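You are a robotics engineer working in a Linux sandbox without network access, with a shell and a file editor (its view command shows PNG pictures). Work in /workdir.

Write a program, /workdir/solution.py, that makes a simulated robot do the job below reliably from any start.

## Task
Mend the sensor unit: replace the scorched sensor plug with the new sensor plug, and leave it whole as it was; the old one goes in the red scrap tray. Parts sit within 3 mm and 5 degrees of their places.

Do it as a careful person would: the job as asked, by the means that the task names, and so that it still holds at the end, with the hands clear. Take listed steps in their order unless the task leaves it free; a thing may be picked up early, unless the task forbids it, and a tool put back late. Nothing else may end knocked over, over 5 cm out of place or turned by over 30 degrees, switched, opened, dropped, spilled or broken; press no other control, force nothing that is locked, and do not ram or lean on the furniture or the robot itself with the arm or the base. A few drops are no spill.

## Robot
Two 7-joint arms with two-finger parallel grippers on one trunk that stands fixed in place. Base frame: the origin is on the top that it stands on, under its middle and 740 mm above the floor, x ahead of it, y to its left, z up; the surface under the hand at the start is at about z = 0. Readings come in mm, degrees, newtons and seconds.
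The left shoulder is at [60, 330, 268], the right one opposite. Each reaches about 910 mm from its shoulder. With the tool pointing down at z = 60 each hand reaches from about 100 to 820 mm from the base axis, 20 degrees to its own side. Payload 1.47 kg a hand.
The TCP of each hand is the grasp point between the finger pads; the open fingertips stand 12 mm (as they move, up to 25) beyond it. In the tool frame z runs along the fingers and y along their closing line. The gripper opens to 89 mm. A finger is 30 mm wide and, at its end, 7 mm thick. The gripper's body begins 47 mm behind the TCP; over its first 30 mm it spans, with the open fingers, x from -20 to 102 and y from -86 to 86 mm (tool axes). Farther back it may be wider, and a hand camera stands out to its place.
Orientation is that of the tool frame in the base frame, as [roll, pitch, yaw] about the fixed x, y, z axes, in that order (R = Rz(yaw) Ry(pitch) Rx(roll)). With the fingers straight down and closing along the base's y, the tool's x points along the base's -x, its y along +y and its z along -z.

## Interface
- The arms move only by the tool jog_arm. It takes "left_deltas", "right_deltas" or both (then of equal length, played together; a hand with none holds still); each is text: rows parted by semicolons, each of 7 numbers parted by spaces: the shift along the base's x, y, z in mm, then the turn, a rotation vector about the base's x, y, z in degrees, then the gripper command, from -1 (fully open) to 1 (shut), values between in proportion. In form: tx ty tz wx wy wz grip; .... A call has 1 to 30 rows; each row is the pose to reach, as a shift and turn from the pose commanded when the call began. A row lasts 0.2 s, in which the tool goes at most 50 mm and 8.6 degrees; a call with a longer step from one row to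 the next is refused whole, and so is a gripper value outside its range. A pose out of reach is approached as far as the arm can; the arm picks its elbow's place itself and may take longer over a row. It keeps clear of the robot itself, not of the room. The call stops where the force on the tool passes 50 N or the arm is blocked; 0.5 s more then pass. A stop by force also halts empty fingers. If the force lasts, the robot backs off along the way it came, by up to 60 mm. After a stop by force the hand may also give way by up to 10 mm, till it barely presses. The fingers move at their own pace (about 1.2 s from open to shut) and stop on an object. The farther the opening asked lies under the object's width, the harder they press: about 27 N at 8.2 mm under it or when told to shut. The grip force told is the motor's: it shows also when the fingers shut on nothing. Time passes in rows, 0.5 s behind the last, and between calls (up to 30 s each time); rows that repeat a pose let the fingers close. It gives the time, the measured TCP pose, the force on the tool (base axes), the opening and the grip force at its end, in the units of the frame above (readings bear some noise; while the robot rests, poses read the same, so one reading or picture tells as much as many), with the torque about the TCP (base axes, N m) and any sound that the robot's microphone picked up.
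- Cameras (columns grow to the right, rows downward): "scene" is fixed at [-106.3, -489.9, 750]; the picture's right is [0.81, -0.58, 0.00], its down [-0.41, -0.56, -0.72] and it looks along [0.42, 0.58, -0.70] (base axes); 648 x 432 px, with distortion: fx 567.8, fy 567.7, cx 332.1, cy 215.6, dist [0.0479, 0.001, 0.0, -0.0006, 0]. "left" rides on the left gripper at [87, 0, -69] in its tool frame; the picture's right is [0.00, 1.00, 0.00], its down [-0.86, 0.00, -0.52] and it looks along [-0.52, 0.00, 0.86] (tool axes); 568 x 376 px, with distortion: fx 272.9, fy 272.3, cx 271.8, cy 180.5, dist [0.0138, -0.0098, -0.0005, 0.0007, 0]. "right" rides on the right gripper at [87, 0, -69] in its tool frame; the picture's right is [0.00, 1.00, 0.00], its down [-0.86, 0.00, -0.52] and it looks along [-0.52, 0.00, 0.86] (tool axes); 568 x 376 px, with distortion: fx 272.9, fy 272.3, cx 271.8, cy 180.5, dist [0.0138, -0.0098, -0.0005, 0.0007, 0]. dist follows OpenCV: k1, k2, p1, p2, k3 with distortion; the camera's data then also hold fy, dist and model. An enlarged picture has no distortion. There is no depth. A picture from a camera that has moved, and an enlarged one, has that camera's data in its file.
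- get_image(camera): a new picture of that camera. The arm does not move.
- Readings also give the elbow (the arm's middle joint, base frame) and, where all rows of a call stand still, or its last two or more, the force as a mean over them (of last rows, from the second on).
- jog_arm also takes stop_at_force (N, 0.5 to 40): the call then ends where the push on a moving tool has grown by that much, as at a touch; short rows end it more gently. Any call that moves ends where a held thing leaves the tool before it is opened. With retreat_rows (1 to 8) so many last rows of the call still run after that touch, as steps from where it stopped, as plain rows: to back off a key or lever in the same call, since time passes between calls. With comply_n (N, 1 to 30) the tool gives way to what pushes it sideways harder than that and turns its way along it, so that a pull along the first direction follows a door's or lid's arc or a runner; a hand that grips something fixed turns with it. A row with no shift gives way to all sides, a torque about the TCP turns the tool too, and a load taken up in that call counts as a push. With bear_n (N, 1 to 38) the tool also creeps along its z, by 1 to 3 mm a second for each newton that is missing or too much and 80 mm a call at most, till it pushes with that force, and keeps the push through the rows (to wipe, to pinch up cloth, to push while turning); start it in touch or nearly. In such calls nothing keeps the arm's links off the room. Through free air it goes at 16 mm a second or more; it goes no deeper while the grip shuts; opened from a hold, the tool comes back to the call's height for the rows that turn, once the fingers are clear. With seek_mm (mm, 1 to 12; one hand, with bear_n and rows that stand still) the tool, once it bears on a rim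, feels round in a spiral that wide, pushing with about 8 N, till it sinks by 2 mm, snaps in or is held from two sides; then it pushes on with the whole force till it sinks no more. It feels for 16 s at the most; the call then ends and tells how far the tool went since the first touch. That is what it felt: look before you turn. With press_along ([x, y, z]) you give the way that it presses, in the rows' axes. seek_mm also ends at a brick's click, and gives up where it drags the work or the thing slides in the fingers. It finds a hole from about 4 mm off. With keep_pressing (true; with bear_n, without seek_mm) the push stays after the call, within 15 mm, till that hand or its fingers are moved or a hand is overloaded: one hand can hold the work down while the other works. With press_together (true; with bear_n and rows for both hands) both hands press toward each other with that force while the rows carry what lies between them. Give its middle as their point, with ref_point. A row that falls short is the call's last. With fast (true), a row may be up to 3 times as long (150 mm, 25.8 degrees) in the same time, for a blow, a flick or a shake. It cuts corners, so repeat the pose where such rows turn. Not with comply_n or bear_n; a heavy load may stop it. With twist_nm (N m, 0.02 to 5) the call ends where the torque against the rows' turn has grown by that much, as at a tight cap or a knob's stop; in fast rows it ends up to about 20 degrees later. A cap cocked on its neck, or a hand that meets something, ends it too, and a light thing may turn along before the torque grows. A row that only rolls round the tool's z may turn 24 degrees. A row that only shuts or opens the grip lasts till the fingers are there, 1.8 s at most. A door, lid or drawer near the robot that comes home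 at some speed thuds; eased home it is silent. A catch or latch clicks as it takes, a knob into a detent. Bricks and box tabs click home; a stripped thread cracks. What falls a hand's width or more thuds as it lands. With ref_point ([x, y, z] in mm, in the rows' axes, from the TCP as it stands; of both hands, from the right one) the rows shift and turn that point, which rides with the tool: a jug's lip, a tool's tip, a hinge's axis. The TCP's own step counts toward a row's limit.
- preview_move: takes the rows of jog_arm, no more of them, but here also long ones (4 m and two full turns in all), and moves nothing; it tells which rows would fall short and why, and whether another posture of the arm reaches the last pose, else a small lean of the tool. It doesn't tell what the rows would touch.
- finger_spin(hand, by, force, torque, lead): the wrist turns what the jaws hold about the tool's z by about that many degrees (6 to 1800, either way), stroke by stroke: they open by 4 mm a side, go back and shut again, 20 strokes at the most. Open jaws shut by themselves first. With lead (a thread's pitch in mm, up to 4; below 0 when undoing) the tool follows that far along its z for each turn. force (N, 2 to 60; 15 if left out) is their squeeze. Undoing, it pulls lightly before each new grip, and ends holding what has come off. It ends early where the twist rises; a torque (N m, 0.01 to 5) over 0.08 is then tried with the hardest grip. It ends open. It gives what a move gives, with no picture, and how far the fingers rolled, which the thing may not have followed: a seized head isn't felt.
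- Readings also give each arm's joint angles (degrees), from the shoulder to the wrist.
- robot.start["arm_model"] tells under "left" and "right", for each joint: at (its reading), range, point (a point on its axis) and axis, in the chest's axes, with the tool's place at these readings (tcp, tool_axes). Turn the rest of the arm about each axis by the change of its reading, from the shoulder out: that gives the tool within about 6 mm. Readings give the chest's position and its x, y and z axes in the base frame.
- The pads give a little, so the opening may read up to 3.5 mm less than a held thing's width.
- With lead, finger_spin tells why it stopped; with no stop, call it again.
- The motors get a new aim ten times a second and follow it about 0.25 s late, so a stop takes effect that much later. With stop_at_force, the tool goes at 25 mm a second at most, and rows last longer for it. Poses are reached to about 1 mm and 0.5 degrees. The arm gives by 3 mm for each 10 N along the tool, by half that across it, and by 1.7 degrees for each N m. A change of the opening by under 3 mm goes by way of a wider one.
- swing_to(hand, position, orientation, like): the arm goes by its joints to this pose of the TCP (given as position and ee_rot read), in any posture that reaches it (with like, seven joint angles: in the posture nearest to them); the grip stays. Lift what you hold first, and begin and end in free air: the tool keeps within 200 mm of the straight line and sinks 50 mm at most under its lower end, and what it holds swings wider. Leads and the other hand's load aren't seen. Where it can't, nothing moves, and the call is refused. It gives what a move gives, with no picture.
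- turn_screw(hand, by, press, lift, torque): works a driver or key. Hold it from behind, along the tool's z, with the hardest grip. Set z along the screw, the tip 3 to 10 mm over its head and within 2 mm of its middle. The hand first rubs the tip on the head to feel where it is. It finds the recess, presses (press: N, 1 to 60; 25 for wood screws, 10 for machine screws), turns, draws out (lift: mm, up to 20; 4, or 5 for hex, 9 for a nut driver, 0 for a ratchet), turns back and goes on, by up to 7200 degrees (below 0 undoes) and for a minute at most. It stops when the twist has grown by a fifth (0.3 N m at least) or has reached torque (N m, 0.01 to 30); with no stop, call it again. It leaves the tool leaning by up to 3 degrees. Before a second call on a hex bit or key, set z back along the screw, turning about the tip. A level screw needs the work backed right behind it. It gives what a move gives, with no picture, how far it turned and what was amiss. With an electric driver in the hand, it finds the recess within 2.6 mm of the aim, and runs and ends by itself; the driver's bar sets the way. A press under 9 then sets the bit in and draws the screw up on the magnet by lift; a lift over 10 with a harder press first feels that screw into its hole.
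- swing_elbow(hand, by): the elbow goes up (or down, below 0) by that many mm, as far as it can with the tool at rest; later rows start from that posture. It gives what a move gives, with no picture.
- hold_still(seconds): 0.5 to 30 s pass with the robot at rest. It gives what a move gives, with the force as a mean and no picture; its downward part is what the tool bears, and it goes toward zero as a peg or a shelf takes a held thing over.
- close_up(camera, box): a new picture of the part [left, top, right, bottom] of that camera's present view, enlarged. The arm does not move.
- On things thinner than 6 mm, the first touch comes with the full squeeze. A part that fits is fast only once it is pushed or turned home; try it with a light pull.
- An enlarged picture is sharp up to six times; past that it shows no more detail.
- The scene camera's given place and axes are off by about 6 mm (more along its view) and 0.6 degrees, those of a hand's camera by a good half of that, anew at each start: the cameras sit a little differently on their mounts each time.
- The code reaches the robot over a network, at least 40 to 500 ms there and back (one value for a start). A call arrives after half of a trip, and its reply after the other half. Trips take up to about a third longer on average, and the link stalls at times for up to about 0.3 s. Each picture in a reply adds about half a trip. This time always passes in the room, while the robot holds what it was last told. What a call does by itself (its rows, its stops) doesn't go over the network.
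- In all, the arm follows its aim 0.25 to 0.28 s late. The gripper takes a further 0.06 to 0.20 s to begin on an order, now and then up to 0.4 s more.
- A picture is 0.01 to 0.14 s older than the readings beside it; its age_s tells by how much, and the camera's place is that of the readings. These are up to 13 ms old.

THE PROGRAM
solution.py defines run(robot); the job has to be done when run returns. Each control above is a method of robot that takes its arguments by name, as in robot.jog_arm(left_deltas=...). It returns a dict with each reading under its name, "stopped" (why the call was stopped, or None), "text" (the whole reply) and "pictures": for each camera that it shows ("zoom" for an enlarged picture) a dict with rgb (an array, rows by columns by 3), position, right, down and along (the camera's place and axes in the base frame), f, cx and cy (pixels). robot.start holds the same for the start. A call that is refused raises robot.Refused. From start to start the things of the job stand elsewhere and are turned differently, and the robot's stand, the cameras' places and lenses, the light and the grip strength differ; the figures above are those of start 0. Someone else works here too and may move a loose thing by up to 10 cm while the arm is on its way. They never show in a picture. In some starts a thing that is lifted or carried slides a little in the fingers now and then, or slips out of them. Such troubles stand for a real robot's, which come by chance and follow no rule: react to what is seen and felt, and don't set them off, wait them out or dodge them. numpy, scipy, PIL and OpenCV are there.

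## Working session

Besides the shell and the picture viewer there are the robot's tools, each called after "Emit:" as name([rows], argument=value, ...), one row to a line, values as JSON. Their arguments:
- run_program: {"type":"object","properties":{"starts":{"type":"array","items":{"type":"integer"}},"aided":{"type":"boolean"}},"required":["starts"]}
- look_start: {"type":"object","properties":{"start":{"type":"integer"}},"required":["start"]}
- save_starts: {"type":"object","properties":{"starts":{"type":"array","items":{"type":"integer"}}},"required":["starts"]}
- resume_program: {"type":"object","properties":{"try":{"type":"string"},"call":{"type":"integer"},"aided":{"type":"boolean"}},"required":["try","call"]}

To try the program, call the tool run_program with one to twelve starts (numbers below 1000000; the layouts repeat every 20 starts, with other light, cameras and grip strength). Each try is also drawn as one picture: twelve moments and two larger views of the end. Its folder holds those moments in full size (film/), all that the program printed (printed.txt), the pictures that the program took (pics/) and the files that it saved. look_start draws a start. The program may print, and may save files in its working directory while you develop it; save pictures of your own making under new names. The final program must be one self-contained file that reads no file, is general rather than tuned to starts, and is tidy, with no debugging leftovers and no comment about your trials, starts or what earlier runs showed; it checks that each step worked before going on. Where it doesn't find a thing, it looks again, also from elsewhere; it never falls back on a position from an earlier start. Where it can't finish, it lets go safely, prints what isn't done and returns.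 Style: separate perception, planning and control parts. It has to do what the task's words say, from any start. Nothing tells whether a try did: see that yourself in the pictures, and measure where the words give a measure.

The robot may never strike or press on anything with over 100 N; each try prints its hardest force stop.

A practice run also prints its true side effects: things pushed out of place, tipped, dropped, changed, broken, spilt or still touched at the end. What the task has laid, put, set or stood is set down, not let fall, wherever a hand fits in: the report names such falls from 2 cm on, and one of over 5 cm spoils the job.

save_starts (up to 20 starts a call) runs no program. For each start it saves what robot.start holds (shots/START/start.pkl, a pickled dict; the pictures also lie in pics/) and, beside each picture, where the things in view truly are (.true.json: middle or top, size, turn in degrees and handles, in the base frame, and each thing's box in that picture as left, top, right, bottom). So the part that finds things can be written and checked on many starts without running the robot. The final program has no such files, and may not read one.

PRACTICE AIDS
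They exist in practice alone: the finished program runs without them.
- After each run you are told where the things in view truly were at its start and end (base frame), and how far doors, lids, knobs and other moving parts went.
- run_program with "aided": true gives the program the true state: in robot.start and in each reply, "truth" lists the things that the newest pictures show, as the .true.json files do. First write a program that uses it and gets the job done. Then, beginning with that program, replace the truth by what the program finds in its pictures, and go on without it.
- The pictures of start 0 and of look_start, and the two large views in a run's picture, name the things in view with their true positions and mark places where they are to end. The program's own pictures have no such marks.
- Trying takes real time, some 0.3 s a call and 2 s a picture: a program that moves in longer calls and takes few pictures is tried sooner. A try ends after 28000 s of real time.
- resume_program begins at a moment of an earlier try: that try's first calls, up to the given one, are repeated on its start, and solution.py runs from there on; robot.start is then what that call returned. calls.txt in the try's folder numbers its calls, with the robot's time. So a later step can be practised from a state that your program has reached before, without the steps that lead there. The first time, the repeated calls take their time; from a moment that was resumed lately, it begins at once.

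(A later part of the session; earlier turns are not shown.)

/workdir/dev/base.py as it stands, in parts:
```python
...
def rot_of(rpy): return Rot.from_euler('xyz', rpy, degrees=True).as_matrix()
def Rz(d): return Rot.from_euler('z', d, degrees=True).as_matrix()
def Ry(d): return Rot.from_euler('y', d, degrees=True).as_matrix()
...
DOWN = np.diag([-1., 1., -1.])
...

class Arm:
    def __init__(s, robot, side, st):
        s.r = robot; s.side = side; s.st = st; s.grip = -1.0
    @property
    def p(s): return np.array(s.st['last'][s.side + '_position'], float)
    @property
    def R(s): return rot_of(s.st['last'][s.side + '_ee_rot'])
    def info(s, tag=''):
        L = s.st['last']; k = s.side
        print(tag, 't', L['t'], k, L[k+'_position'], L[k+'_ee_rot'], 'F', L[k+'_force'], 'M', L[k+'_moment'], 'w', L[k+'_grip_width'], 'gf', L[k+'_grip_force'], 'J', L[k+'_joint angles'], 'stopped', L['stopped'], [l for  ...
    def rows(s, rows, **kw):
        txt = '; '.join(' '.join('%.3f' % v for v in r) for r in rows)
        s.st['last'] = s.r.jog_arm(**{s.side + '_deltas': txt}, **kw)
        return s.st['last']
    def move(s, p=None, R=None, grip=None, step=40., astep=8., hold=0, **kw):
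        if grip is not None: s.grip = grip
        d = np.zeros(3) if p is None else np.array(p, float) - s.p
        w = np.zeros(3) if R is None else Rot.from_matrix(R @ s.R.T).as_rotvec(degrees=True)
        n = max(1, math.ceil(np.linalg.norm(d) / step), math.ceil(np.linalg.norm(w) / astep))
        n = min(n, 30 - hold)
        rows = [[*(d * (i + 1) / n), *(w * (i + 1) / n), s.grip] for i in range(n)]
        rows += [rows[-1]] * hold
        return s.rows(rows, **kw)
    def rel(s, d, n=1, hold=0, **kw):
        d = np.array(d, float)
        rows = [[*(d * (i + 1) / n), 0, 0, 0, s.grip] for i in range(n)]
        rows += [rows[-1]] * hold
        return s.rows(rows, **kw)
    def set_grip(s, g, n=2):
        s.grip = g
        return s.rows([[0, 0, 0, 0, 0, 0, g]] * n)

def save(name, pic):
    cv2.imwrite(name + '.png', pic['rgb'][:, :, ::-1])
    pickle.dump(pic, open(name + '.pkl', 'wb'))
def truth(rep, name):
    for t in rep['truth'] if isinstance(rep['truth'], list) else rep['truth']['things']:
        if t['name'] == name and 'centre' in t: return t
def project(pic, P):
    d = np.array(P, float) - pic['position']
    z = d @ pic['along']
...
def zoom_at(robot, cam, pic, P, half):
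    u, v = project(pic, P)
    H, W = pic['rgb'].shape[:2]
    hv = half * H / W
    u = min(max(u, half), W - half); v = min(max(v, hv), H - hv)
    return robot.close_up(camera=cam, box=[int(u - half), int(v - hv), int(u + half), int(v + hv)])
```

```bash
cd /workdir; python3 - <<'EOF'
s=open('dev/base.py').read()
a=s.index('class Arm:'); b=s.index('def save(')
new='''class Arm:
    def __init__(s, robot, side, st):
        s.r = robot; s.side = side; s.st = st; s.grip = -1.0
        s.cp = s.p; s.cR = s.R; s.var = 0.3
        if st['last'][side + '_grip_force'] > 10: s.grip = 1.0
        else: s.grip = max(-1, 1 - st['last'][side + '_grip_width'] / 44.4)
    @property
    def p(s): return np.array(s.st['last'][s.side + '_position'], float)
    @property
    def F(s): return np.array(s.st['last'][s.side + '_force'], float)
    @property
    def R(s): return rot_of(s.st['last'][s.side + '_ee_rot'])
    def info(s, tag=''):
        L = s.st['last']; k = s.side
        print(tag, 't', L['t'], L[k+'_position'], L[k+'_ee_rot'], 'F', L[k+'_force'], 'M', L[k+'_moment'], 'w', L[k+'_grip_width'], 'gf', L[k+'_grip_force'], [l[:230] for l in L['text'].split('\\n') if not l.startswith(('left','right','chest','t:'))] or '')
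    def rows(s, rows, **kw):
        txt = '; '.join(' '.join('%.3f' % v for v in r) for r in rows)
        rep = s.st['last'] = s.r.jog_arm(**{s.side + '_deltas': txt}, **kw)
        s.cp = s.cp + rows[-1][:3]; s.cR = Rot.from_rotvec(rows[-1][3:6], degrees=True).as_matrix() @ s.cR
        if rep['stopped'] or 'bear_n' in kw or 'comply_n' in kw:
            s.cp = s.p; s.cR = s.R; s.var = 0.5
        elif np.linalg.norm(s.F) < 2 and np.linalg.norm(rows[-1][:3]) > 2:
            g = s.var / (s.var + 0.5); s.cp = s.cp + g * (s.p - s.cp); s.var *= 1 - g
        return rep
    def move(s, p=None, R=None, grip=None, step=40., astep=8., hold=1, **kw):
        if grip is not None: s.grip = grip
        d = np.zeros(3) if p is None else np.array(p, float) - s.cp
        w = np.zeros(3) if R is None else Rot.from_matrix(R @ s.cR.T).as_rotvec(degrees=True)
        n = max(1, math.ceil(np.linalg.norm(d) / step), math.ceil(np.linalg.norm(w) / astep))
        n = min(n, 30 - hold)
        rows = [[*(d * (i + 1) / n), *(w * (i + 1) / n), s.grip] for i in range(n)]
        rows += [rows[-1]] * hold
        return s.rows(rows, **kw)
    def rel(s, d, n=1, hold=0, **kw):
        d = np.array(d, float)
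        rows = [[*(d * (i + 1) / n), 0, 0, 0, s.grip] for i in range(n)]
        rows += [rows[-1]] * hold
        return s.rows(rows, **kw)
    def set_grip(s, g, n=2):
        s.grip = g
        return s.rows([[0, 0, 0, 0, 0, 0, g]] * n)
    def shot(s, name, P=None, half=None):
        pic = s.r.get_image(camera=s.side)['pictures'][s.side]
        pic['tcp'] = s.p; pic['rpy'] = s.st['last'][s.side + '_ee_rot']
        save(name, pic)
        if P is not None:
            z = zoom_at(s.r, s.side, pic, P, half)['pictures']['zoom']; z['tcp'] = s.p; z['rpy'] = pic['rpy']
            save(name + '_z', z)

def G(w): return 1 - w / 44.4
def show(st, *names):
    for n in names:
        t = truth(st['last'], n)
        print('    ', n, t and (t['centre'], t['yaw'], t['tilt'], t['foot_top_z']))
'''
open('dev/base.py','w').write(s[:a]+new+s[b:])
EOF
cat > dev/e4.py <<'EOF'
def run(robot):
    st = {'last': robot.start}
    L = Arm(robot, 'left', st); R = Arm(robot, 'right', st)
    cov = np.array(truth(robot.start, 'unit cover')['centre']); pl = truth(robot.start, 'new sensor plug'); plug = np.array(pl['centre'])
    tray = np.array(truth(robot.start, 'red scrap tray')['centre'])
    sc = robot.start['pictures']['scene']
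    R.move([330, -400, 350]); 
    L.move([cov[0]+20, 150, 330]); 
    x, y = cov[:2]
    for i, (yaw, dx, dy, z) in enumerate([(0, 0, 0, 150), (0, 10, 0, 115), (-60, 0, 0, 130), (-120, 0, 0, 130), (50, 0, 0, 130)]):
        L.move([x + dx, y + dy, z], Rz(yaw) @ DOWN); L.info('view'); L.shot('cov%d' % i, cov, 130)
    L.move([x, y, 130], DOWN)
    L.move([x, y, 80], DOWN); L.set_grip(1); L.info('grip')
    L.rel([0, 0, 60], n=10); L.info('up')
    L.move([x + 60, y + 170, 150]); L.move([x + 60, y + 170, 60]); L.rel([0, 0, -20], n=10, stop_at_force=4); L.info('down')
    L.set_grip(-1); L.rel([0, 0, 80], n=3); L.shot('parked', [x + 60, y + 170, 26], 130); show(st, 'unit cover')
    S = np.array([x, y, 48])
    for i, (yaw, z) in enumerate([(0, 115), (-90, 115), (40, 115)]):
        L.move([x, y, z], Rz(yaw) @ DOWN); L.shot('old%d' % i, S, 75)
    L.move([x, y, 115], DOWN, grip=G(40))
    L.move([x, y, 72]); L.set_grip(1); L.info('grip old'); L.shot('oldgrip', S, 75)
    for i in range(6):
        L.rel([0, 0, 2], hold=2); L.info('pull'); show(st, 'scorched sensor plug')
    L.rel([0, 0, 50], n=4); L.info('up'); L.shot('oldheld', L.p - [0, 0, 25], 75)
    L.move([tray[0], tray[1], 130]); L.move([tray[0], tray[1], 50]); L.rel([0, 0, -25], n=10, stop_at_force=3); L.info('down')
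    L.set_grip(G(40)); L.rel([0, 0, 90], n=3); show(st, 'scorched sensor plug')
    L.move([x, y, 125], DOWN, grip=-1)
    for i, (yaw, z, dx) in enumerate([(0, 85, 0), (-90, 85, 0), (40, 85, 0), (0, 85, 50)]):
        L.move([x + dx, y, z], Rz(yaw) @ DOWN); L.shot('sock%d' % i, S - [0, 0, 5], 75)
    save('sc_sock', zoom_at(robot, 'scene', sc, S, 54)['pictures']['zoom'])
    L.move([x, y, 125], DOWN)
    yaw = pl['yaw'] + 90
    L.move([plug[0], plug[1], 125], Rz(yaw) @ DOWN)
    for i, dy in enumerate([-90, -45, 0]):
        L.move([plug[0], plug[1], 65], Rz(yaw + dy) @ DOWN); L.info('view'); L.shot('new%d' % i, plug, 75)
    L.move([plug[0], plug[1], 32], grip=G(40)); L.set_grip(1); L.info('grip new'); L.shot('newgrip', plug, 75)
    L.rel([0, 0, 80], n=4); L.shot('newheld', L.p - [0, 0, 20], 75); show(st, 'new sensor plug')
    L.move([x, y, 112], DOWN); L.move([x, y, 82]); L.info('above'); L.shot('above', S, 75); show(st, 'new sensor plug')
EOF
cat dev/base.py dev/e4.py > solution.py
cat > dev/mont.py <<'EOF'
import sys
from PIL import Image, ImageDraw
d=sys.argv[1]; names=sys.argv[3:]; cols=int(sys.argv[2])
ims=[Image.open(f'{d}/{n}.png').convert('RGB') for n in names]
w=max(i.width for i in ims); h=max(i.height for i in ims)
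W=Image.new('RGB',(w*cols,h*((len(ims)+cols-1)//cols)))
for j,(im,n) in enumerate(zip(ims,names)):
    ImageDraw.Draw(im).text((4,4),n,fill=(255,255,0)); W.paste(im,((j%cols)*w,(j//cols)*h))
W.save('/workdir/tmp/a.png')
EOF
```

```text
(no output)
```

Emit:
run_program(starts=[8], aided=true)

```text
start 8: the program ran to its end; ended at 111 s after 92 calls; force stops 0; side effects: unit plug is still touched; picture: runs/006_start8/film.png
truly, at the start (base frame, mm): new sensor plug middle [190.0, 126.0, 19.0], turned -136.0 degrees; unit cover middle [255.0, 10.0, 58.0], turned -90.0 degrees; red scrap tray top [265.0, -190.0, 3.0], turned -90.0 degrees; sensor unit leaflet middle [544.0, -103.0, 133.0], turned -98.0 degrees; red scrap tray middle [265.0, -190.0, 15.0], turned -90.0 degrees; sensor board middle [317.0, -373.0, 17.0], turned -91.0 degrees; sensor board middle [317.0, -447.0, 17.0], turned -87.0 degrees; board rest middle [275.0, -410.0, 6.0], turned -90.0 degrees
truly, at the end (base frame, mm): new sensor plug middle [257.0, 7.0, 67.0], turned -92.0 degrees; unit cover middle [314.0, 180.0, 26.0], turned -89.0 degrees; scorched sensor plug middle [264.0, -189.0, 23.0], turned -90.0 degrees; red scrap tray top [265.0, -190.0, 3.0], turned -90.0 degrees; red scrap tray middle [265.0, -190.0, 15.0], turned -90.0 degrees; sensor unit leaflet middle [544.0, -103.0, 133.0], turned -98.0 degrees; sensor board middle [317.0, -373.0, 17.0], turned -91.0 degrees; sensor board middle [317.0, -447.0, 17.0], turned -87.0 degrees; sensor board middle [233.0, -373.0, 17.0], turned -88.0 degrees; sensor board middle [233.0, -447.0, 17.0], turned -93.0 degrees; board rest middle [275.0, -410.0, 6.0], turned -90.0 degrees; clamp bar middle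 [370.0, -670.0, 17.0], turned -90.0 degrees; carrier leaflet middle [554.0, -670.0, 133.0], turned -90.0 degrees; board carrier middle [250.0, -670.0, 31.0], turned -90.0 degrees; bar rest middle [370.0, -670.0, 6.0], turned -90.0 degrees
ong as the tool got"]
     unit cover ([314.0, 180.0, 26.0], -89.0, 0, [0.0, 52.0])
grip old t 54.8 [254.9, 11.2, 73.4] [-179.6, 0.0, -179.8] F [-0.9, -3.9, 0.4] M [-0.13, 0.01, 0.01] w 23.7 gf 28.1 ['heard: pop']
pull t 56.5 [254.9, 11.1, 73.6] [-179.7, 0.0, -179.8] F [0.2, -5.6, -3.5] M [-0.06, -0.03, -0.01] w 23.7 gf 28.2 ['heard: snap']
     scorched sensor plug ([254.0, 11.0, 59.0], -90.0, 2, [40.0, 78.0])
pull t 57.8 [254.8, 11.1, 76.4] [-180.0, 0.0, -179.8] F [-0.9, 1.1, 0.6] M [-0.01, 0.02, -0.03] w 23.7 gf 28.0 ['heard: pop']
     scorched sensor plug ([254.0, 11.0, 62.0], -90.0, 1, [43.0, 81.0])
pull t 59.1 [254.8, 11.1, 77.3] [-180.0, 0.0, -179.8] F [0.1, 0.2, -0.3] M [-0.02, -0.01, 0.01] w 23.7 gf 27.5 
     scorched sensor plug ([254.0, 11.0, 63.0], -90.0, 1, [44.0, 82.0])
pull t 60.4 [255.8, 11.6, 79.2] [-180.0, 0.0, -179.8] F [-0.6, 0.8, -0.3] M [-0.03, 0.01, -0.02] w 23.7 gf 27.9 
     scorched sensor plug ([255.0, 12.0, 65.0], -90.0, 1, [46.0, 84.0])
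pull t 61.6 [255.0, 12.4, 81.7] [-180.0, 0.0, -179.8] F [0.3, 0.5, 0.1] M [-0.02, 0.01, -0.02] w 23.7 gf 27.7 
     scorched sensor plug ([254.0, 13.0, 67.0], -90.0, 1, [48.0, 87.0])
pull t 62.9 [255.5, 11.7, 83.6] [-180.0, 0.0, -179.8] F [0.5, 0.7, -0.5] M [-0.01, 0.04, -0.03] w 23.7 gf 27.6 
     scorched sensor plug ([255.0, 12.0, 69.0], -90.0, 1, [50.0, 88.0])
up t 64.4 [256.0, 11.0, 133.4] [-180.0, 0.0, -179.8] F [-0.6, 0.5, -0.7] M [0.01, 0.02, -0.04] w 23.7 gf 27.6 
down t 71.5 [264.7, -189.2, 37.7] [-180.0, 0.0, -179.8] F [0.4, -0.2, 0.8] M [-0.02, 0.02, 0.01] w 23.7 gf 27.8 ["stopped in row 7 (left hand): the force on the tool changed by as much as was asked; the commanded pose now lies on the row's line, as far along as the tool got"]
     scorched sensor plug ([264.0, -189.0, 23.0], -90.0, 0, [4.0, 42.0])
view t 95.5 [187.3, 124.6, 82.0] [-179.9, 0.0, 67.9] F [0.5, 0.6, -0.2] M [-0.01, 0.01, 0.04] w 88.6 gf 0.0 
view t 98.2 [189.1, 124.5, 80.4] [180.0, -0.4, 113.0] F [0.4, 0.4, 0.3] M [0.01, -0.02, 0.0] w 88.6 gf 0.0 
view t 100.8 [187.9, 124.8, 77.6] [179.9, -0.3, 158.0] F [-0.4, -0.2, 0.6] M [0.0, -0.04, 0.02] w 88.6 gf 0.0 
grip new t 104.7 [188.0, 125.4, 45.1] [-180.0, 0.0, 158.0] F [0.5, 0.2, 0.1] M [-0.03, 0.0, 0.0] w 10.6 gf 28.0 
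     new sensor plug ([189.0, 123.0, 100.0], -138.0, 1, [80.0, 119.0])
above t 110.4 [254.1, 9.8, 92.4] [179.8, -0.1, -156.1] F [0.0, 0.5, 0.4] M [-0.02, -0.04, 0.02] w 10.6 gf 28.1 
     new sensor plug ([257.0, 7.0, 67.0], -92.0, 1, [48.0, 86.0])
```

```bash
cd /workdir; cut -c1-200 runs/006_start8/printed.txt; tail -1 runs/006_start8/calls.txt; python3 dev/mont.py runs/006_start8 2 sock0_z sock1_z sock3_z sc_sock newheld_z above_z
```

```text
view t 6.0 [250.6, 8.6, 149.7] [179.9, 0.0, 180.0] F [0.6, 1.2, 0.5] M [-0.01, 0.01, 0.01] w 88.9 gf 0.0 
view t 7.6 [261.7, 11.3, 115.3] [179.9, 0.0, -179.9] F [0.1, -0.3, 0.2] M [0.0, 0.02, -0.01] w 88.9 gf 0.0 
view t 10.7 [256.0, 8.9, 131.2] [-179.9, -0.2, 120.0] F [-0.5, 0.6, 0.2] M [-0.02, -0.01, 0.02] w 88.9 gf 0.1 
view t 14.3 [255.6, 9.8, 130.7] [179.9, -0.1, 68.5] F [-0.3, 0.4, 0.2] M [0.02, 0.02, -0.04] w 88.9 gf 0.1 
view t 20.2 [256.0, 9.0, 130.7] [179.9, 0.0, -121.7] F [0.4, 0.0, 0.5] M [-0.01, 0.01, 0.0] w 88.9 gf 0.1 
grip t 26.8 [257.0, 9.9, 81.0] [179.7, -0.2, -171.7] F [-0.6, 4.7, 1.4] M [0.16, 0.12, -0.04] w 64.9 gf 27.2 
up t 29.5 [255.9, 9.1, 140.8] [180.0, -0.1, -171.6] F [0.1, 0.0, -0.5] M [0.0, 0.0, 0.03] w 64.9 gf 26.6 ['heard: pop']
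down t 35.3 [315.7, 180.0, 49.2] [180.0, -0.1, -171.6] F [-0.4, -0.1, 0.5] M [0.04, -0.01, -0.01] w 64.4 gf 25.7 ["stopped in row 8 (left hand): the force on the tool changed by as much as was asked; 
     unit cover ([314.0, 180.0, 26.0], -89.0, 0, [0.0, 52.0])
grip old t 54.8 [254.9, 11.2, 73.4] [-179.6, 0.0, -179.8] F [-0.9, -3.9, 0.4] M [-0.13, 0.01, 0.01] w 23.7 gf 28.1 ['heard: pop']
pull t 56.5 [254.9, 11.1, 73.6] [-179.7, 0.0, -179.8] F [0.2, -5.6, -3.5] M [-0.06, -0.03, -0.01] w 23.7 gf 28.2 ['heard: snap']
     scorched sensor plug ([254.0, 11.0, 59.0], -90.0, 2, [40.0, 78.0])
pull t 57.8 [254.8, 11.1, 76.4] [-180.0, 0.0, -179.8] F [-0.9, 1.1, 0.6] M [-0.01, 0.02, -0.03] w 23.7 gf 28.0 ['heard: pop']
     scorched sensor plug ([254.0, 11.0, 62.0], -90.0, 1, [43.0, 81.0])
pull t 59.1 [254.8, 11.1, 77.3] [-180.0, 0.0, -179.8] F [0.1, 0.2, -0.3] M [-0.02, -0.01, 0.01] w 23.7 gf 27.5 
     scorched sensor plug ([254.0, 11.0, 63.0], -90.0, 1, [44.0, 82.0])
pull t 60.4 [255.8, 11.6, 79.2] [-180.0, 0.0, -179.8] F [-0.6, 0.8, -0.3] M [-0.03, 0.01, -0.02] w 23.7 gf 27.9 
     scorched sensor plug ([255.0, 12.0, 65.0], -90.0, 1, [46.0, 84.0])
pull t 61.6 [255.0, 12.4, 81.7] [-180.0, 0.0, -179.8] F [0.3, 0.5, 0.1] M [-0.02, 0.01, -0.02] w 23.7 gf 27.7 
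     scorched sensor plug ([254.0, 13.0, 67.0], -90.0, 1, [48.0, 87.0])
pull t 62.9 [255.5, 11.7, 83.6] [-180.0, 0.0, -179.8] F [0.5, 0.7, -0.5] M [-0.01, 0.04, -0.03] w 23.7 gf 27.6 
     scorched sensor plug ([255.0, 12.0, 69.0], -90.0, 1, [50.0, 88.0])
up t 64.4 [256.0, 11.0, 133.4] [-180.0, 0.0, -179.8] F [-0.6, 0.5, -0.7] M [0.01, 0.02, -0.04] w 23.7 gf 27.6 
down t 71.5 [264.7, -189.2, 37.7] [-180.0, 0.0, -179.8] F [0.4, -0.2, 0.8] M [-0.02, 0.02, 0.01] w 23.7 gf 27.8 ["stopped in row 7 (left hand): the force on the tool changed by as much as was asked; t
     scorched sensor plug ([264.0, -189.0, 23.0], -90.0, 0, [4.0, 42.0])
view t 95.5 [187.3, 124.6, 82.0] [-179.9, 0.0, 67.9] F [0.5, 0.6, -0.2] M [-0.01, 0.01, 0.04] w 88.6 gf 0.0 
view t 98.2 [189.1, 124.5, 80.4] [180.0, -0.4, 113.0] F [0.4, 0.4, 0.3] M [0.01, -0.02, 0.0] w 88.6 gf 0.0 
view t 100.8 [187.9, 124.8, 77.6] [179.9, -0.3, 158.0] F [-0.4, -0.2, 0.6] M [0.0, -0.04, 0.02] w 88.6 gf 0.0 
grip new t 104.7 [188.0, 125.4, 45.1] [-180.0, 0.0, 158.0] F [0.5, 0.2, 0.1] M [-0.03, 0.0, 0.0] w 10.6 gf 28.0 
     new sensor plug ([189.0, 123.0, 100.0], -138.0, 1, [80.0, 119.0])
above t 110.4 [254.1, 9.8, 92.4] [179.8, -0.1, -156.1] F [0.0, 0.5, 0.4] M [-0.02, -0.04, 0.02] w 10.6 gf 28.1 
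     new sensor plug ([257.0, 7.0, 67.0], -92.0, 1, [48.0, 86.0])
92 110.8 s close_up
```

View /workdir/tmp/a.png

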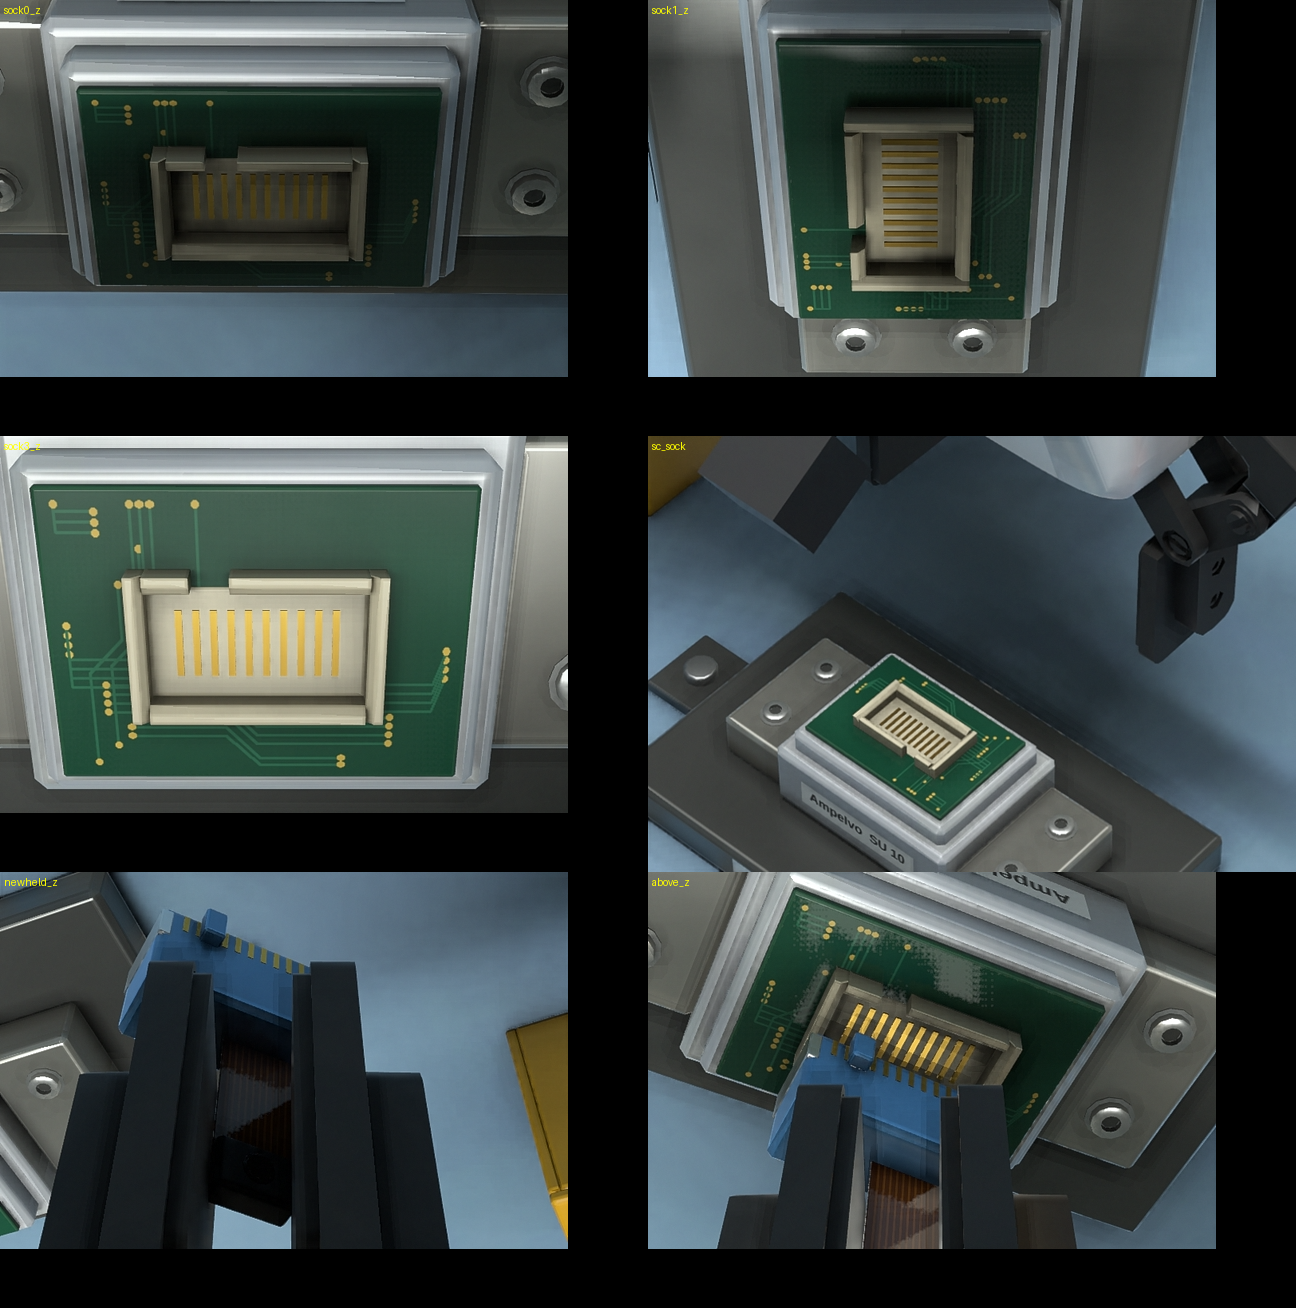

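```bash
cd /workdir; python3 - <<'EOF'
s=open('dev/base.py').read()
s=s.replace("""        if rep['stopped'] or 'bear_n' in kw or 'comply_n' in kw:
""","""        off = np.linalg.norm(s.p - s.cp) > 5 or Rot.from_matrix(s.R @ s.cR.T).magnitude() > 0.025
        if off and not rep['stopped'] and not kw: print('OFF', np.round(s.p - s.cp, 1), rep['text'].split('chest axes')[1][70:])
        if rep['stopped'] or off or 'bear_n' in kw or 'comply_n' in kw:
""")
s+='''
def yaw_of(R): return math.degrees(math.atan2(-R[1, 0], -R[0, 0]))
def turn_to(A, p, yaw):
    cur = (yaw_of(A.cR) + 45) % 360 - 45
    while abs(yaw - cur) > 170:
        cur += 150 * np.sign(yaw - cur); A.move(None, Rz(cur) @ DOWN)
    A.move(p, Rz(yaw) @ DOWN)
'''
open('dev/base.py','w').write(s)
EOF
cat > dev/e5.py <<'EOF'
def run(robot):
    st = {'last': robot.start}
    L = Arm(robot, 'left', st); R = Arm(robot, 'right', st)
    T = lambda n: truth(st['last'], n)
    def held(tag, n):
        t = T(n)
        if t is None: print(tag, 'no truth'); return
        rel = L.R.T @ (np.array(t['centre']) - L.p)
        print('%-10s t %.1f %s rel %s yaw %.0f tilt %s w %s F %s %s' % (tag, st['last']['t'], n[:8], np.round(rel), (t['yaw'] + 90 - yaw_of(L.R) + 180) % 360 - 180, t['tilt'], st['last']['left_grip_width'], L.F, [l[:150] for l in st['last']['text'].split('\n') if not l.startswith(('left','right','chest','t:'))] or ''))
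    cov = np.array(T('unit cover')['centre']); x, y = cov[:2]
    R.move(R.p + [0, 0, 60]); R.move([250, -580, 380]); L.move(L.p + [0, 0, 60]); L.move([x + 10, y + 60, 330]); L.move([x, y, 160])
    robot.get_image(camera='left')
    L.move([x, y, 85]); show(st, 'unit cover', 'new sensor plug', 'red scrap tray'); L.set_grip(1); C = 'unit cover'; held('grip', C)
    L.rel([0, 0, 12], n=6); held('lift', C); L.rel([0, 0, 48], n=4); held('up', C)
    plug = np.array(T('new sensor plug')['centre'])
    spots = [np.array([x + dx, y + dy]) for dx, dy in [(0, 150), (0, 250), (0, 330), (-60, 330)]]
    spot = next(s for s in spots if np.linalg.norm(s - plug[:2]) > 130)
    L.move([*spot, 145]); held('carried', C); L.move([*spot, 63]); held('low', C); L.rel([0, 0, -20], n=10, stop_at_force=4); held('down', C)
    L.set_grip(-1); L.rel([0, 0, 80], n=3); show(st, C)
    L.move([x, y, 133], grip=G(40)); O = 'scorched sensor plug'; L.shot('old', [x, y, 48], 75)
    L.move([x, y, 72]); L.set_grip(1); held('grip', O); L.rel([0, 0, 10], n=5); held('lift', O); L.rel([0, 0, 20], n=2); held('up', O)
    tray = np.array(T('red scrap tray')['centre']); print('tray', tray)
    L.move([tray[0], tray[1], 102]); held('carried', O); print('tray', T('red scrap tray')['centre'])
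    tray = np.array(T('red scrap tray')['centre']); L.move([tray[0], tray[1], 102])
    L.move([tray[0], tray[1], 45]); held('low', O); L.rel([0, 0, -20], n=10, stop_at_force=3); held('down', O)
    L.set_grip(G(40)); L.rel([0, 0, 90], n=3); show(st, O)
    N = 'new sensor plug'
    for _ in range(3):
        pl = T(N); plug = np.array(pl['centre']); print('plug', plug, pl['yaw'], pl['tilt'])
        ys = [(pl['yaw'] + 90 + k + 40) % 360 - 40 for k in (0, 180)]
        away = np.array([1., 0]) if plug[0] < 190 else np.array([-1., 0])
        k = int(np.argmax([-np.array([math.cos(math.radians(a)), math.sin(math.radians(a))]) @ away for a in ys]))
        L.move([plug[0], plug[1], 125]); turn_to(L, None, ys[k]); L.move([plug[0], plug[1], 70])
        if np.linalg.norm(np.array(T(N)['centre']) - plug) < 2: break
        L.rel([0, 0, 55], n=2)
    L.shot('new', plug, 75)
    L.move([plug[0], plug[1], 32]); L.set_grip(1); held('grip', N); L.shot('newgrip', plug - [0, 0, 4], 75)
    L.rel([0, 0, 15], n=3); held('lift', N); L.rel([0, 0, 45], n=3); held('up', N)
    turn_to(L, None, 180 * k); held('turned', N); L.move([x, y, 92]); held('carried', N); L.shot('above', L.p - [0, 0, 20], 75)
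    d = np.array(T(N)['centre']) - L.p
    L.move([x - 1 - d[0], y - d[1], 47 + 19 - d[2]]); held('hover', N); show(st, N)
    L.rel([0, 0, -10], n=10, stop_at_force=6); held('push', N); show(st, N)
    L.rel([0, 0, 0], n=3, bear_n=15, seek_mm=3); held('seek', N); show(st, N)
    L.set_grip(G(40)); L.rel([0, 0, 60], n=3); show(st, N); L.shot('seated', [x, y, 48], 75)
    turn_to(L, None, 0); L.set_grip(-1)
    for _ in range(3):
        c = T(C); cp = np.array(c['centre']); print('cover', cp, c['yaw'], c['tilt'])
        L.move([cp[0], cp[1], 133]); turn_to(L, None, (c['yaw'] + 90 + 60) % 360 - 60); L.move([cp[0], cp[1], 90])
        if np.linalg.norm(np.array(T(C)['centre']) - cp) < 2: break
    L.move([cp[0], cp[1], 53]); L.set_grip(1); held('grip', C); L.rel([0, 0, 15], n=3); held('lift', C); L.rel([0, 0, 75], n=3); held('up', C)
    turn_to(L, [x, y, 143], 0); held('carried', C); L.shot('covheld', L.p - [0, 0, 25], 130)
    d = np.array(T(C)['centre']) - L.p
    L.move([x - d[0], y - d[1], 58 + 12 - d[2]], step=15); held('hover', C); show(st, C)
    L.rel([0, 0, -16], n=16, stop_at_force=6); held('push', C); show(st, C)
    L.rel([0, 0, 0], n=3, bear_n=15, seek_mm=3); held('seek', C); show(st, C)
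    L.set_grip(-1); L.rel([0, 0, 90], n=3); show(st, C)
EOF
cat dev/base.py dev/e5.py > solution.py
```

```text
(no output)
```

Emit:
run_program(starts=[2], aided=true)

```text
start 2: the program ran to its end; ended at 126 s after 69 calls; force stops 0; side effects: none; picture: runs/007_start2/film.png
truly, at the start (base frame, mm): new sensor plug middle [326.0, 189.0, 19.0], turned 38.0 degrees; unit cover middle [255.0, 10.0, 58.0], turned -90.0 degrees; red scrap tray top [265.0, -190.0, 3.0], turned -90.0 degrees; sensor unit leaflet middle [516.0, 17.0, 133.0], turned -88.0 degrees; red scrap tray middle [265.0, -190.0, 15.0], turned -90.0 degrees; sensor board middle [317.0, -373.0, 17.0], turned -91.0 degrees; sensor board middle [233.0, -373.0, 17.0], turned -88.0 degrees; board rest middle [275.0, -410.0, 6.0], turned -90.0 degrees; sensor board middle [317.0, -447.0, 17.0], turned -87.0 degrees
truly, at the end (base frame, mm): new sensor plug middle [254.0, 10.0, 59.0], turned -90.0 degrees; unit cover middle [255.0, 10.0, 58.0], turned -90.0 degrees; scorched sensor plug middle [265.0, -191.0, 23.0], turned -90.0 degrees; red scrap tray top [265.0, -190.0, 3.0], turned -90.0 degrees; red scrap tray middle [265.0, -190.0, 15.0], turned -90.0 degrees; sensor unit leaflet middle [516.0, 17.0, 133.0], turned -88.0 degrees; board carrier middle [250.0, -670.0, 31.0], turned -90.0 degrees; sensor board middle [233.0, -447.0, 17.0], turned -93.0 degrees; clamp bar middle [370.0, -670.0, 17.0], turned -90.0 degrees; sensor board middle [317.0, -447.0, 17.0], turned -87.0 degrees; bar rest middle [370.0, -670.0, 6.0], turned -90.0 degrees; board rest middle [275.0, -410.0, 6.0], turned -90.0 degrees; sensor board middle [233.0, -373.0, 17.0], turned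 -88.0 degrees; sensor board middle [317.0, -373.0, 17.0], turned -91.0 degrees; carrier leaflet middle [554.0, -670.0, 133.0], turned -90.0 degrees
3.9 F [-0.5  0.4  1. ] 
lift       t 60.6 new sens rel [-1. -0. 13.] yaw 180 tilt 1 w 23.9 F [ 0.6  0.  -0.6] 
up         t 61.9 new sens rel [-1. -0. 13.] yaw 180 tilt 1 w 23.9 F [-0.5 -0.3 -0.2] 
turned     t 66.1 new sens rel [-0. -0. 13.] yaw 180 tilt 2 w 23.9 F [ 0.4  0.1 -1.4] 
carried    t 68.1 new sens rel [-0.  0. 13.] yaw -180 tilt 1 w 23.9 F [0.  0.9 0.2] 
hover      t 69.5 new sens rel [-1. -0. 13.] yaw 180 tilt 1 w 23.9 F [ 0.   0.6 -0.6] 
     new sensor plug ([253.0, 10.0, 65.0], -90.0, 1, [46.0, 84.0])
push       t 72.2 new sens rel [-0.  0. 12.] yaw 180 tilt 1 w 23.9 F [-0.8 -0.3  0.7] ['heard: snap', "stopped in row 10 (left hand): the force on the tool changed by as much as was asked; the commanded pose now lies on the row's line, as far along as t"]
     new sensor plug ([254.0, 10.0, 59.0], -90.0, 1, [40.0, 78.0])
seek       t 79.5 new sens rel [ 0.  0. 12.] yaw -180 tilt 0 w 23.9 F [ 0.1 -0.7  0.1] ['the left tool went since the first touch: [-0.8, 0.1, -0.6]', 'stopped in row 3 (left hand): it sank and bears again, or is held from two sides; the commanded pose is now the measured one']
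     new sensor plug ([254.0, 10.0, 59.0], -90.0, 0, [40.0, 78.0])
     new sensor plug ([254.0, 10.0, 59.0], -90.0, 0, [40.0, 78.0])
cover [255. 340.  26.] -90.0 0
grip       t 98.8 unit cov rel [ 1. -0. 28.] yaw 0 tilt 0 w 60.1 F [-1.5  0.3  0.5] 
lift       t 100.0 unit cov rel [ 1.  0. 28.] yaw 0 tilt 0 w 60.1 F [ 0.   0.5 -0.6] 
up         t 101.2 unit cov rel [ 0. -0. 28.] yaw 0 tilt 0 w 60.1 F [-0.4  1.  -0.4] 
carried    t 104.0 unit cov rel [ 1. -0. 27.] yaw 0 tilt 0 w 60.1 F [ 0.   0.2 -0.3] 
hover      t 106.0 unit cov rel [ 1.  0. 28.] yaw 0 tilt 0 w 60.1 F [ 0.8 -0.4 -1.5] 
     unit cover ([255.0, 10.0, 69.0], -90.0, 0, [43.0, 95.0])
push       t 109.4 unit cov rel [ 1. -0. 28.] yaw 0 tilt 0 w 60.1 F [ 0.1 -0.4 -1.8] ['heard: snap', "stopped in row 14 (left hand): the force on the tool changed by as much as was asked; the commanded pose now lies on the row's line, as far along as t"]
     unit cover ([255.0, 10.0, 58.0], -90.0, 0, [32.0, 84.0])
seek       t 123.1 unit cov rel [ 1. -0. 26.] yaw -0 tilt 0 w 60.1 F [-1.1 -0.6  0.4] ['the left tool went since the first touch: [0.0, 0.1, -1.2]', 'stopped in row 3 (left hand): it sank and bears again, or is held from two sides; the commanded pose is now the measured one']
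     unit cover ([255.0, 10.0, 58.0], -90.0, 0, [32.0, 84.0])
     unit cover ([255.0, 10.0, 58.0], -90.0, 0, [32.0, 84.0])
```

```bash
cd /workdir; cut -c1-260 runs/007_start2/printed.txt | head -32; python3 dev/mont.py runs/007_start2 2 new_z newgrip_z above_z seated_z covheld_z old_z
```

```text
     unit cover ([255.0, 10.0, 58.0], -90.0, 0, [32.0, 84.0])
     new sensor plug ([326.0, 189.0, 19.0], 38.0, 0, [0.0, 38.0])
     red scrap tray ([265.0, -190.0, 15.0], -90.0, 0, [0.0, 30.0])
grip       t 12.8 unit cov rel [ 1.  0. 28.] yaw 0 tilt 0 w 59.9 F [-0.2 -2.6  2.1] ['heard: pop']
lift       t 14.7 unit cov rel [ 1. -0. 28.] yaw 0 tilt 0 w 59.9 F [ 0.6  0.7 -0.4] 
up         t 16.3 unit cov rel [ 0.  0. 28.] yaw 0 tilt 0 w 59.9 F [-0.1 -0.1  0.7] 
carried    t 18.9 unit cov rel [ 0. -0. 28.] yaw 0 tilt 0 w 59.9 F [ 0.2  0.7 -0.4] 
low        t 20.3 unit cov rel [ 0. -0. 28.] yaw 0 tilt 0 w 59.9 F [-0.4  0.7  0.5] 
down       t 22.3 unit cov rel [ 0.  0. 27.] yaw 0 tilt 0 w 59.9 F [-0.3 -0.1 -0.7] ["stopped in row 7 (left hand): the force on the tool changed by as much as was asked; the commanded pose now lies on the row's line, as far along as th"]
     unit cover ([255.0, 340.0, 26.0], -90.0, 0, [0.0, 52.0])
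grip       t 31.1 scorched rel [ 0. -0. 13.] yaw 0 tilt 0 w 24.0 F [ 0.  -2.8 -0.1] 
lift       t 32.7 scorched rel [ 0. -0. 13.] yaw 0 tilt 0 w 24.0 F [ 0.8 -0.2 -0.2] ['heard: pop']
up         t 33.7 scorched rel [ 1. -0. 13.] yaw 0 tilt 0 w 24.0 F [ 0.3 -0.2 -0.2] 
tray [ 265. -190.   15.]
carried    t 35.7 scorched rel [ 1. -0. 14.] yaw 0 tilt 0 w 24.0 F [-0.2  0.1  0. ] 
tray [265.0, -190.0, 15.0]
low        t 38.0 scorched rel [ 0. -0. 13.] yaw 0 tilt 0 w 24.0 F [-0.6 -0.2  0.4] 
down       t 39.8 scorched rel [ 0. -0. 14.] yaw 0 tilt 0 w 24.0 F [0.8 0.  0.1] ["stopped in row 6 (left hand): the force on the tool changed by as much as was asked; the commanded pose now lies on the row's line, as far along as th"]
     scorched sensor plug ([265.0, -191.0, 23.0], -90.0, 0, [4.0, 42.0])
plug [326. 189.  19.] 38.0 0
grip       t 59.1 new sens rel [-0. -1. 13.] yaw 180 tilt 1 w 23.9 F [-0.5  0.4  1. ] 
lift       t 60.6 new sens rel [-1. -0. 13.] yaw 180 tilt 1 w 23.9 F [ 0.6  0.  -0.6] 
up         t 61.9 new sens rel [-1. -0. 13.] yaw 180 tilt 1 w 23.9 F [-0.5 -0.3 -0.2] 
turned     t 66.1 new sens rel [-0. -0. 13.] yaw 180 tilt 2 w 23.9 F [ 0.4  0.1 -1.4] 
carried    t 68.1 new sens rel [-0.  0. 13.] yaw -180 tilt 1 w 23.9 F [0.  0.9 0.2] 
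hover      t 69.5 new sens rel [-1. -0. 13.] yaw 180 tilt 1 w 23.9 F [ 0.   0.6 -0.6] 
     new sensor plug ([253.0, 10.0, 65.0], -90.0, 1, [46.0, 84.0])
push       t 72.2 new sens rel [-0.  0. 12.] yaw 180 tilt 1 w 23.9 F [-0.8 -0.3  0.7] ['heard: snap', "stopped in row 10 (left hand): the force on the tool changed by as much as was asked; the commanded pose now lies on the row's line, as far along as t"]
     new sensor plug ([254.0, 10.0, 59.0], -90.0, 1, [40.0, 78.0])
seek       t 79.5 new sens rel [ 0.  0. 12.] yaw -180 tilt 0 w 23.9 F [ 0.1 -0.7  0.1] ['the left tool went since the first touch: [-0.8, 0.1, -0.6]', 'stopped in row 3 (left hand): it sank and bears again, or is held from two sides; the commanded pose is now 
     new sensor plug ([254.0, 10.0, 59.0], -90.0, 0, [40.0, 78.0])
     new sensor plug ([254.0, 10.0, 59.0], -90.0, 0, [40.0, 78.0])
```

View /workdir/tmp/a.png

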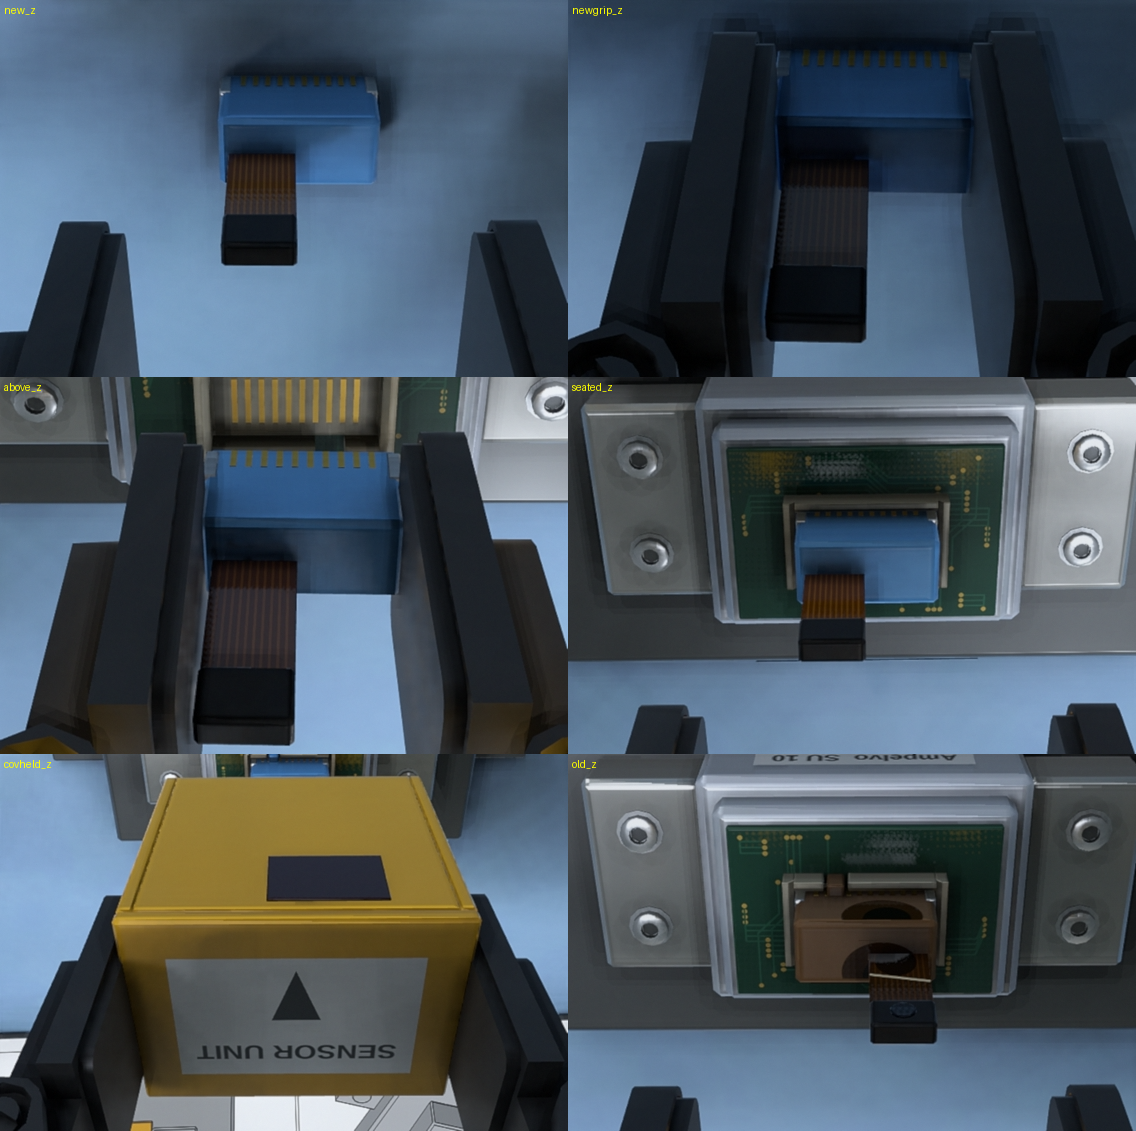

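```bash
cd /workdir; python3 - <<'EOF'
s=open('dev/e5.py').read()
s=s.replace("def run(robot):\n","""def print(*a):
    with open('log.txt', 'a') as f: f.write(' '.join(map(str, a)) + '\\n')
def run(robot):
""")
a=s.index("    R.move(R.p + [0, 0, 60])"); b=s.index("    L.move([x, y, 85]); show")
s=s[:a]+"""    R.move([*R.p[:2], 370]); R.move([250, -600, 380]); L.move([*L.p[:2], 370])
    L.move([300, 150, 360], Ry(12) @ DOWN); L.shot('surveyA')
    L.move([290, -100, 360], Ry(12) @ DOWN); L.shot('surveyB'); pickle.dump(st['last']['truth'], open('truth.pkl', 'wb'))
    for i, (yaw, dx, dy, z) in enumerate([(0, 30, 50, 200), (90, 0, 0, 135), (170, 0, 0, 135), (0, 0, 0, 130)]):
        L.move([x + dx, y + dy, z], Rz(yaw) @ DOWN); L.shot('cov%d' % i, cov, 110)
"""+s[b:]
s=s.replace("L.set_grip(-1); L.rel([0, 0, 80], n=3); show(st, C)\n    L.move([x, y, 133]","L.set_grip(-1); L.rel([0, 0, 60], n=3); show(st, C); L.shot('parked', [*spot, 26], 110)\n    L.move([x, y, 133]")
s=s.replace("L.set_grip(G(40)); L.rel([0, 0, 90], n=3); show(st, O)","L.set_grip(G(40)); L.rel([0, 0, 90], n=3); show(st, O); L.shot('tray')")
s=s.replace("held('up', O)\n","held('up', O); L.shot('oldheld', L.p - [0, 0, 15], 75)\n")
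open('dev/e5.py','w').write(s)
b=open('dev/base.py').read()
b=b.replace("pic['tcp'] = s.p; pic['rpy'] = s.st['last'][s.side + '_ee_rot']","pic['tcp'] = s.p; pic['rpy'] = s.st['last'][s.side + '_ee_rot']; pic['w'] = s.st['last'][s.side + '_grip_width']; pic['truth'] = s.st['last'].get('truth')").replace("z['rpy'] = pic['rpy']","z['rpy'] = pic['rpy']; z['w'] = pic['w']; z['truth'] = pic['truth']")
open('dev/base.py','w').write(b)
EOF
cat dev/base.py dev/e5.py > solution.py
```

```text
(no output)
```

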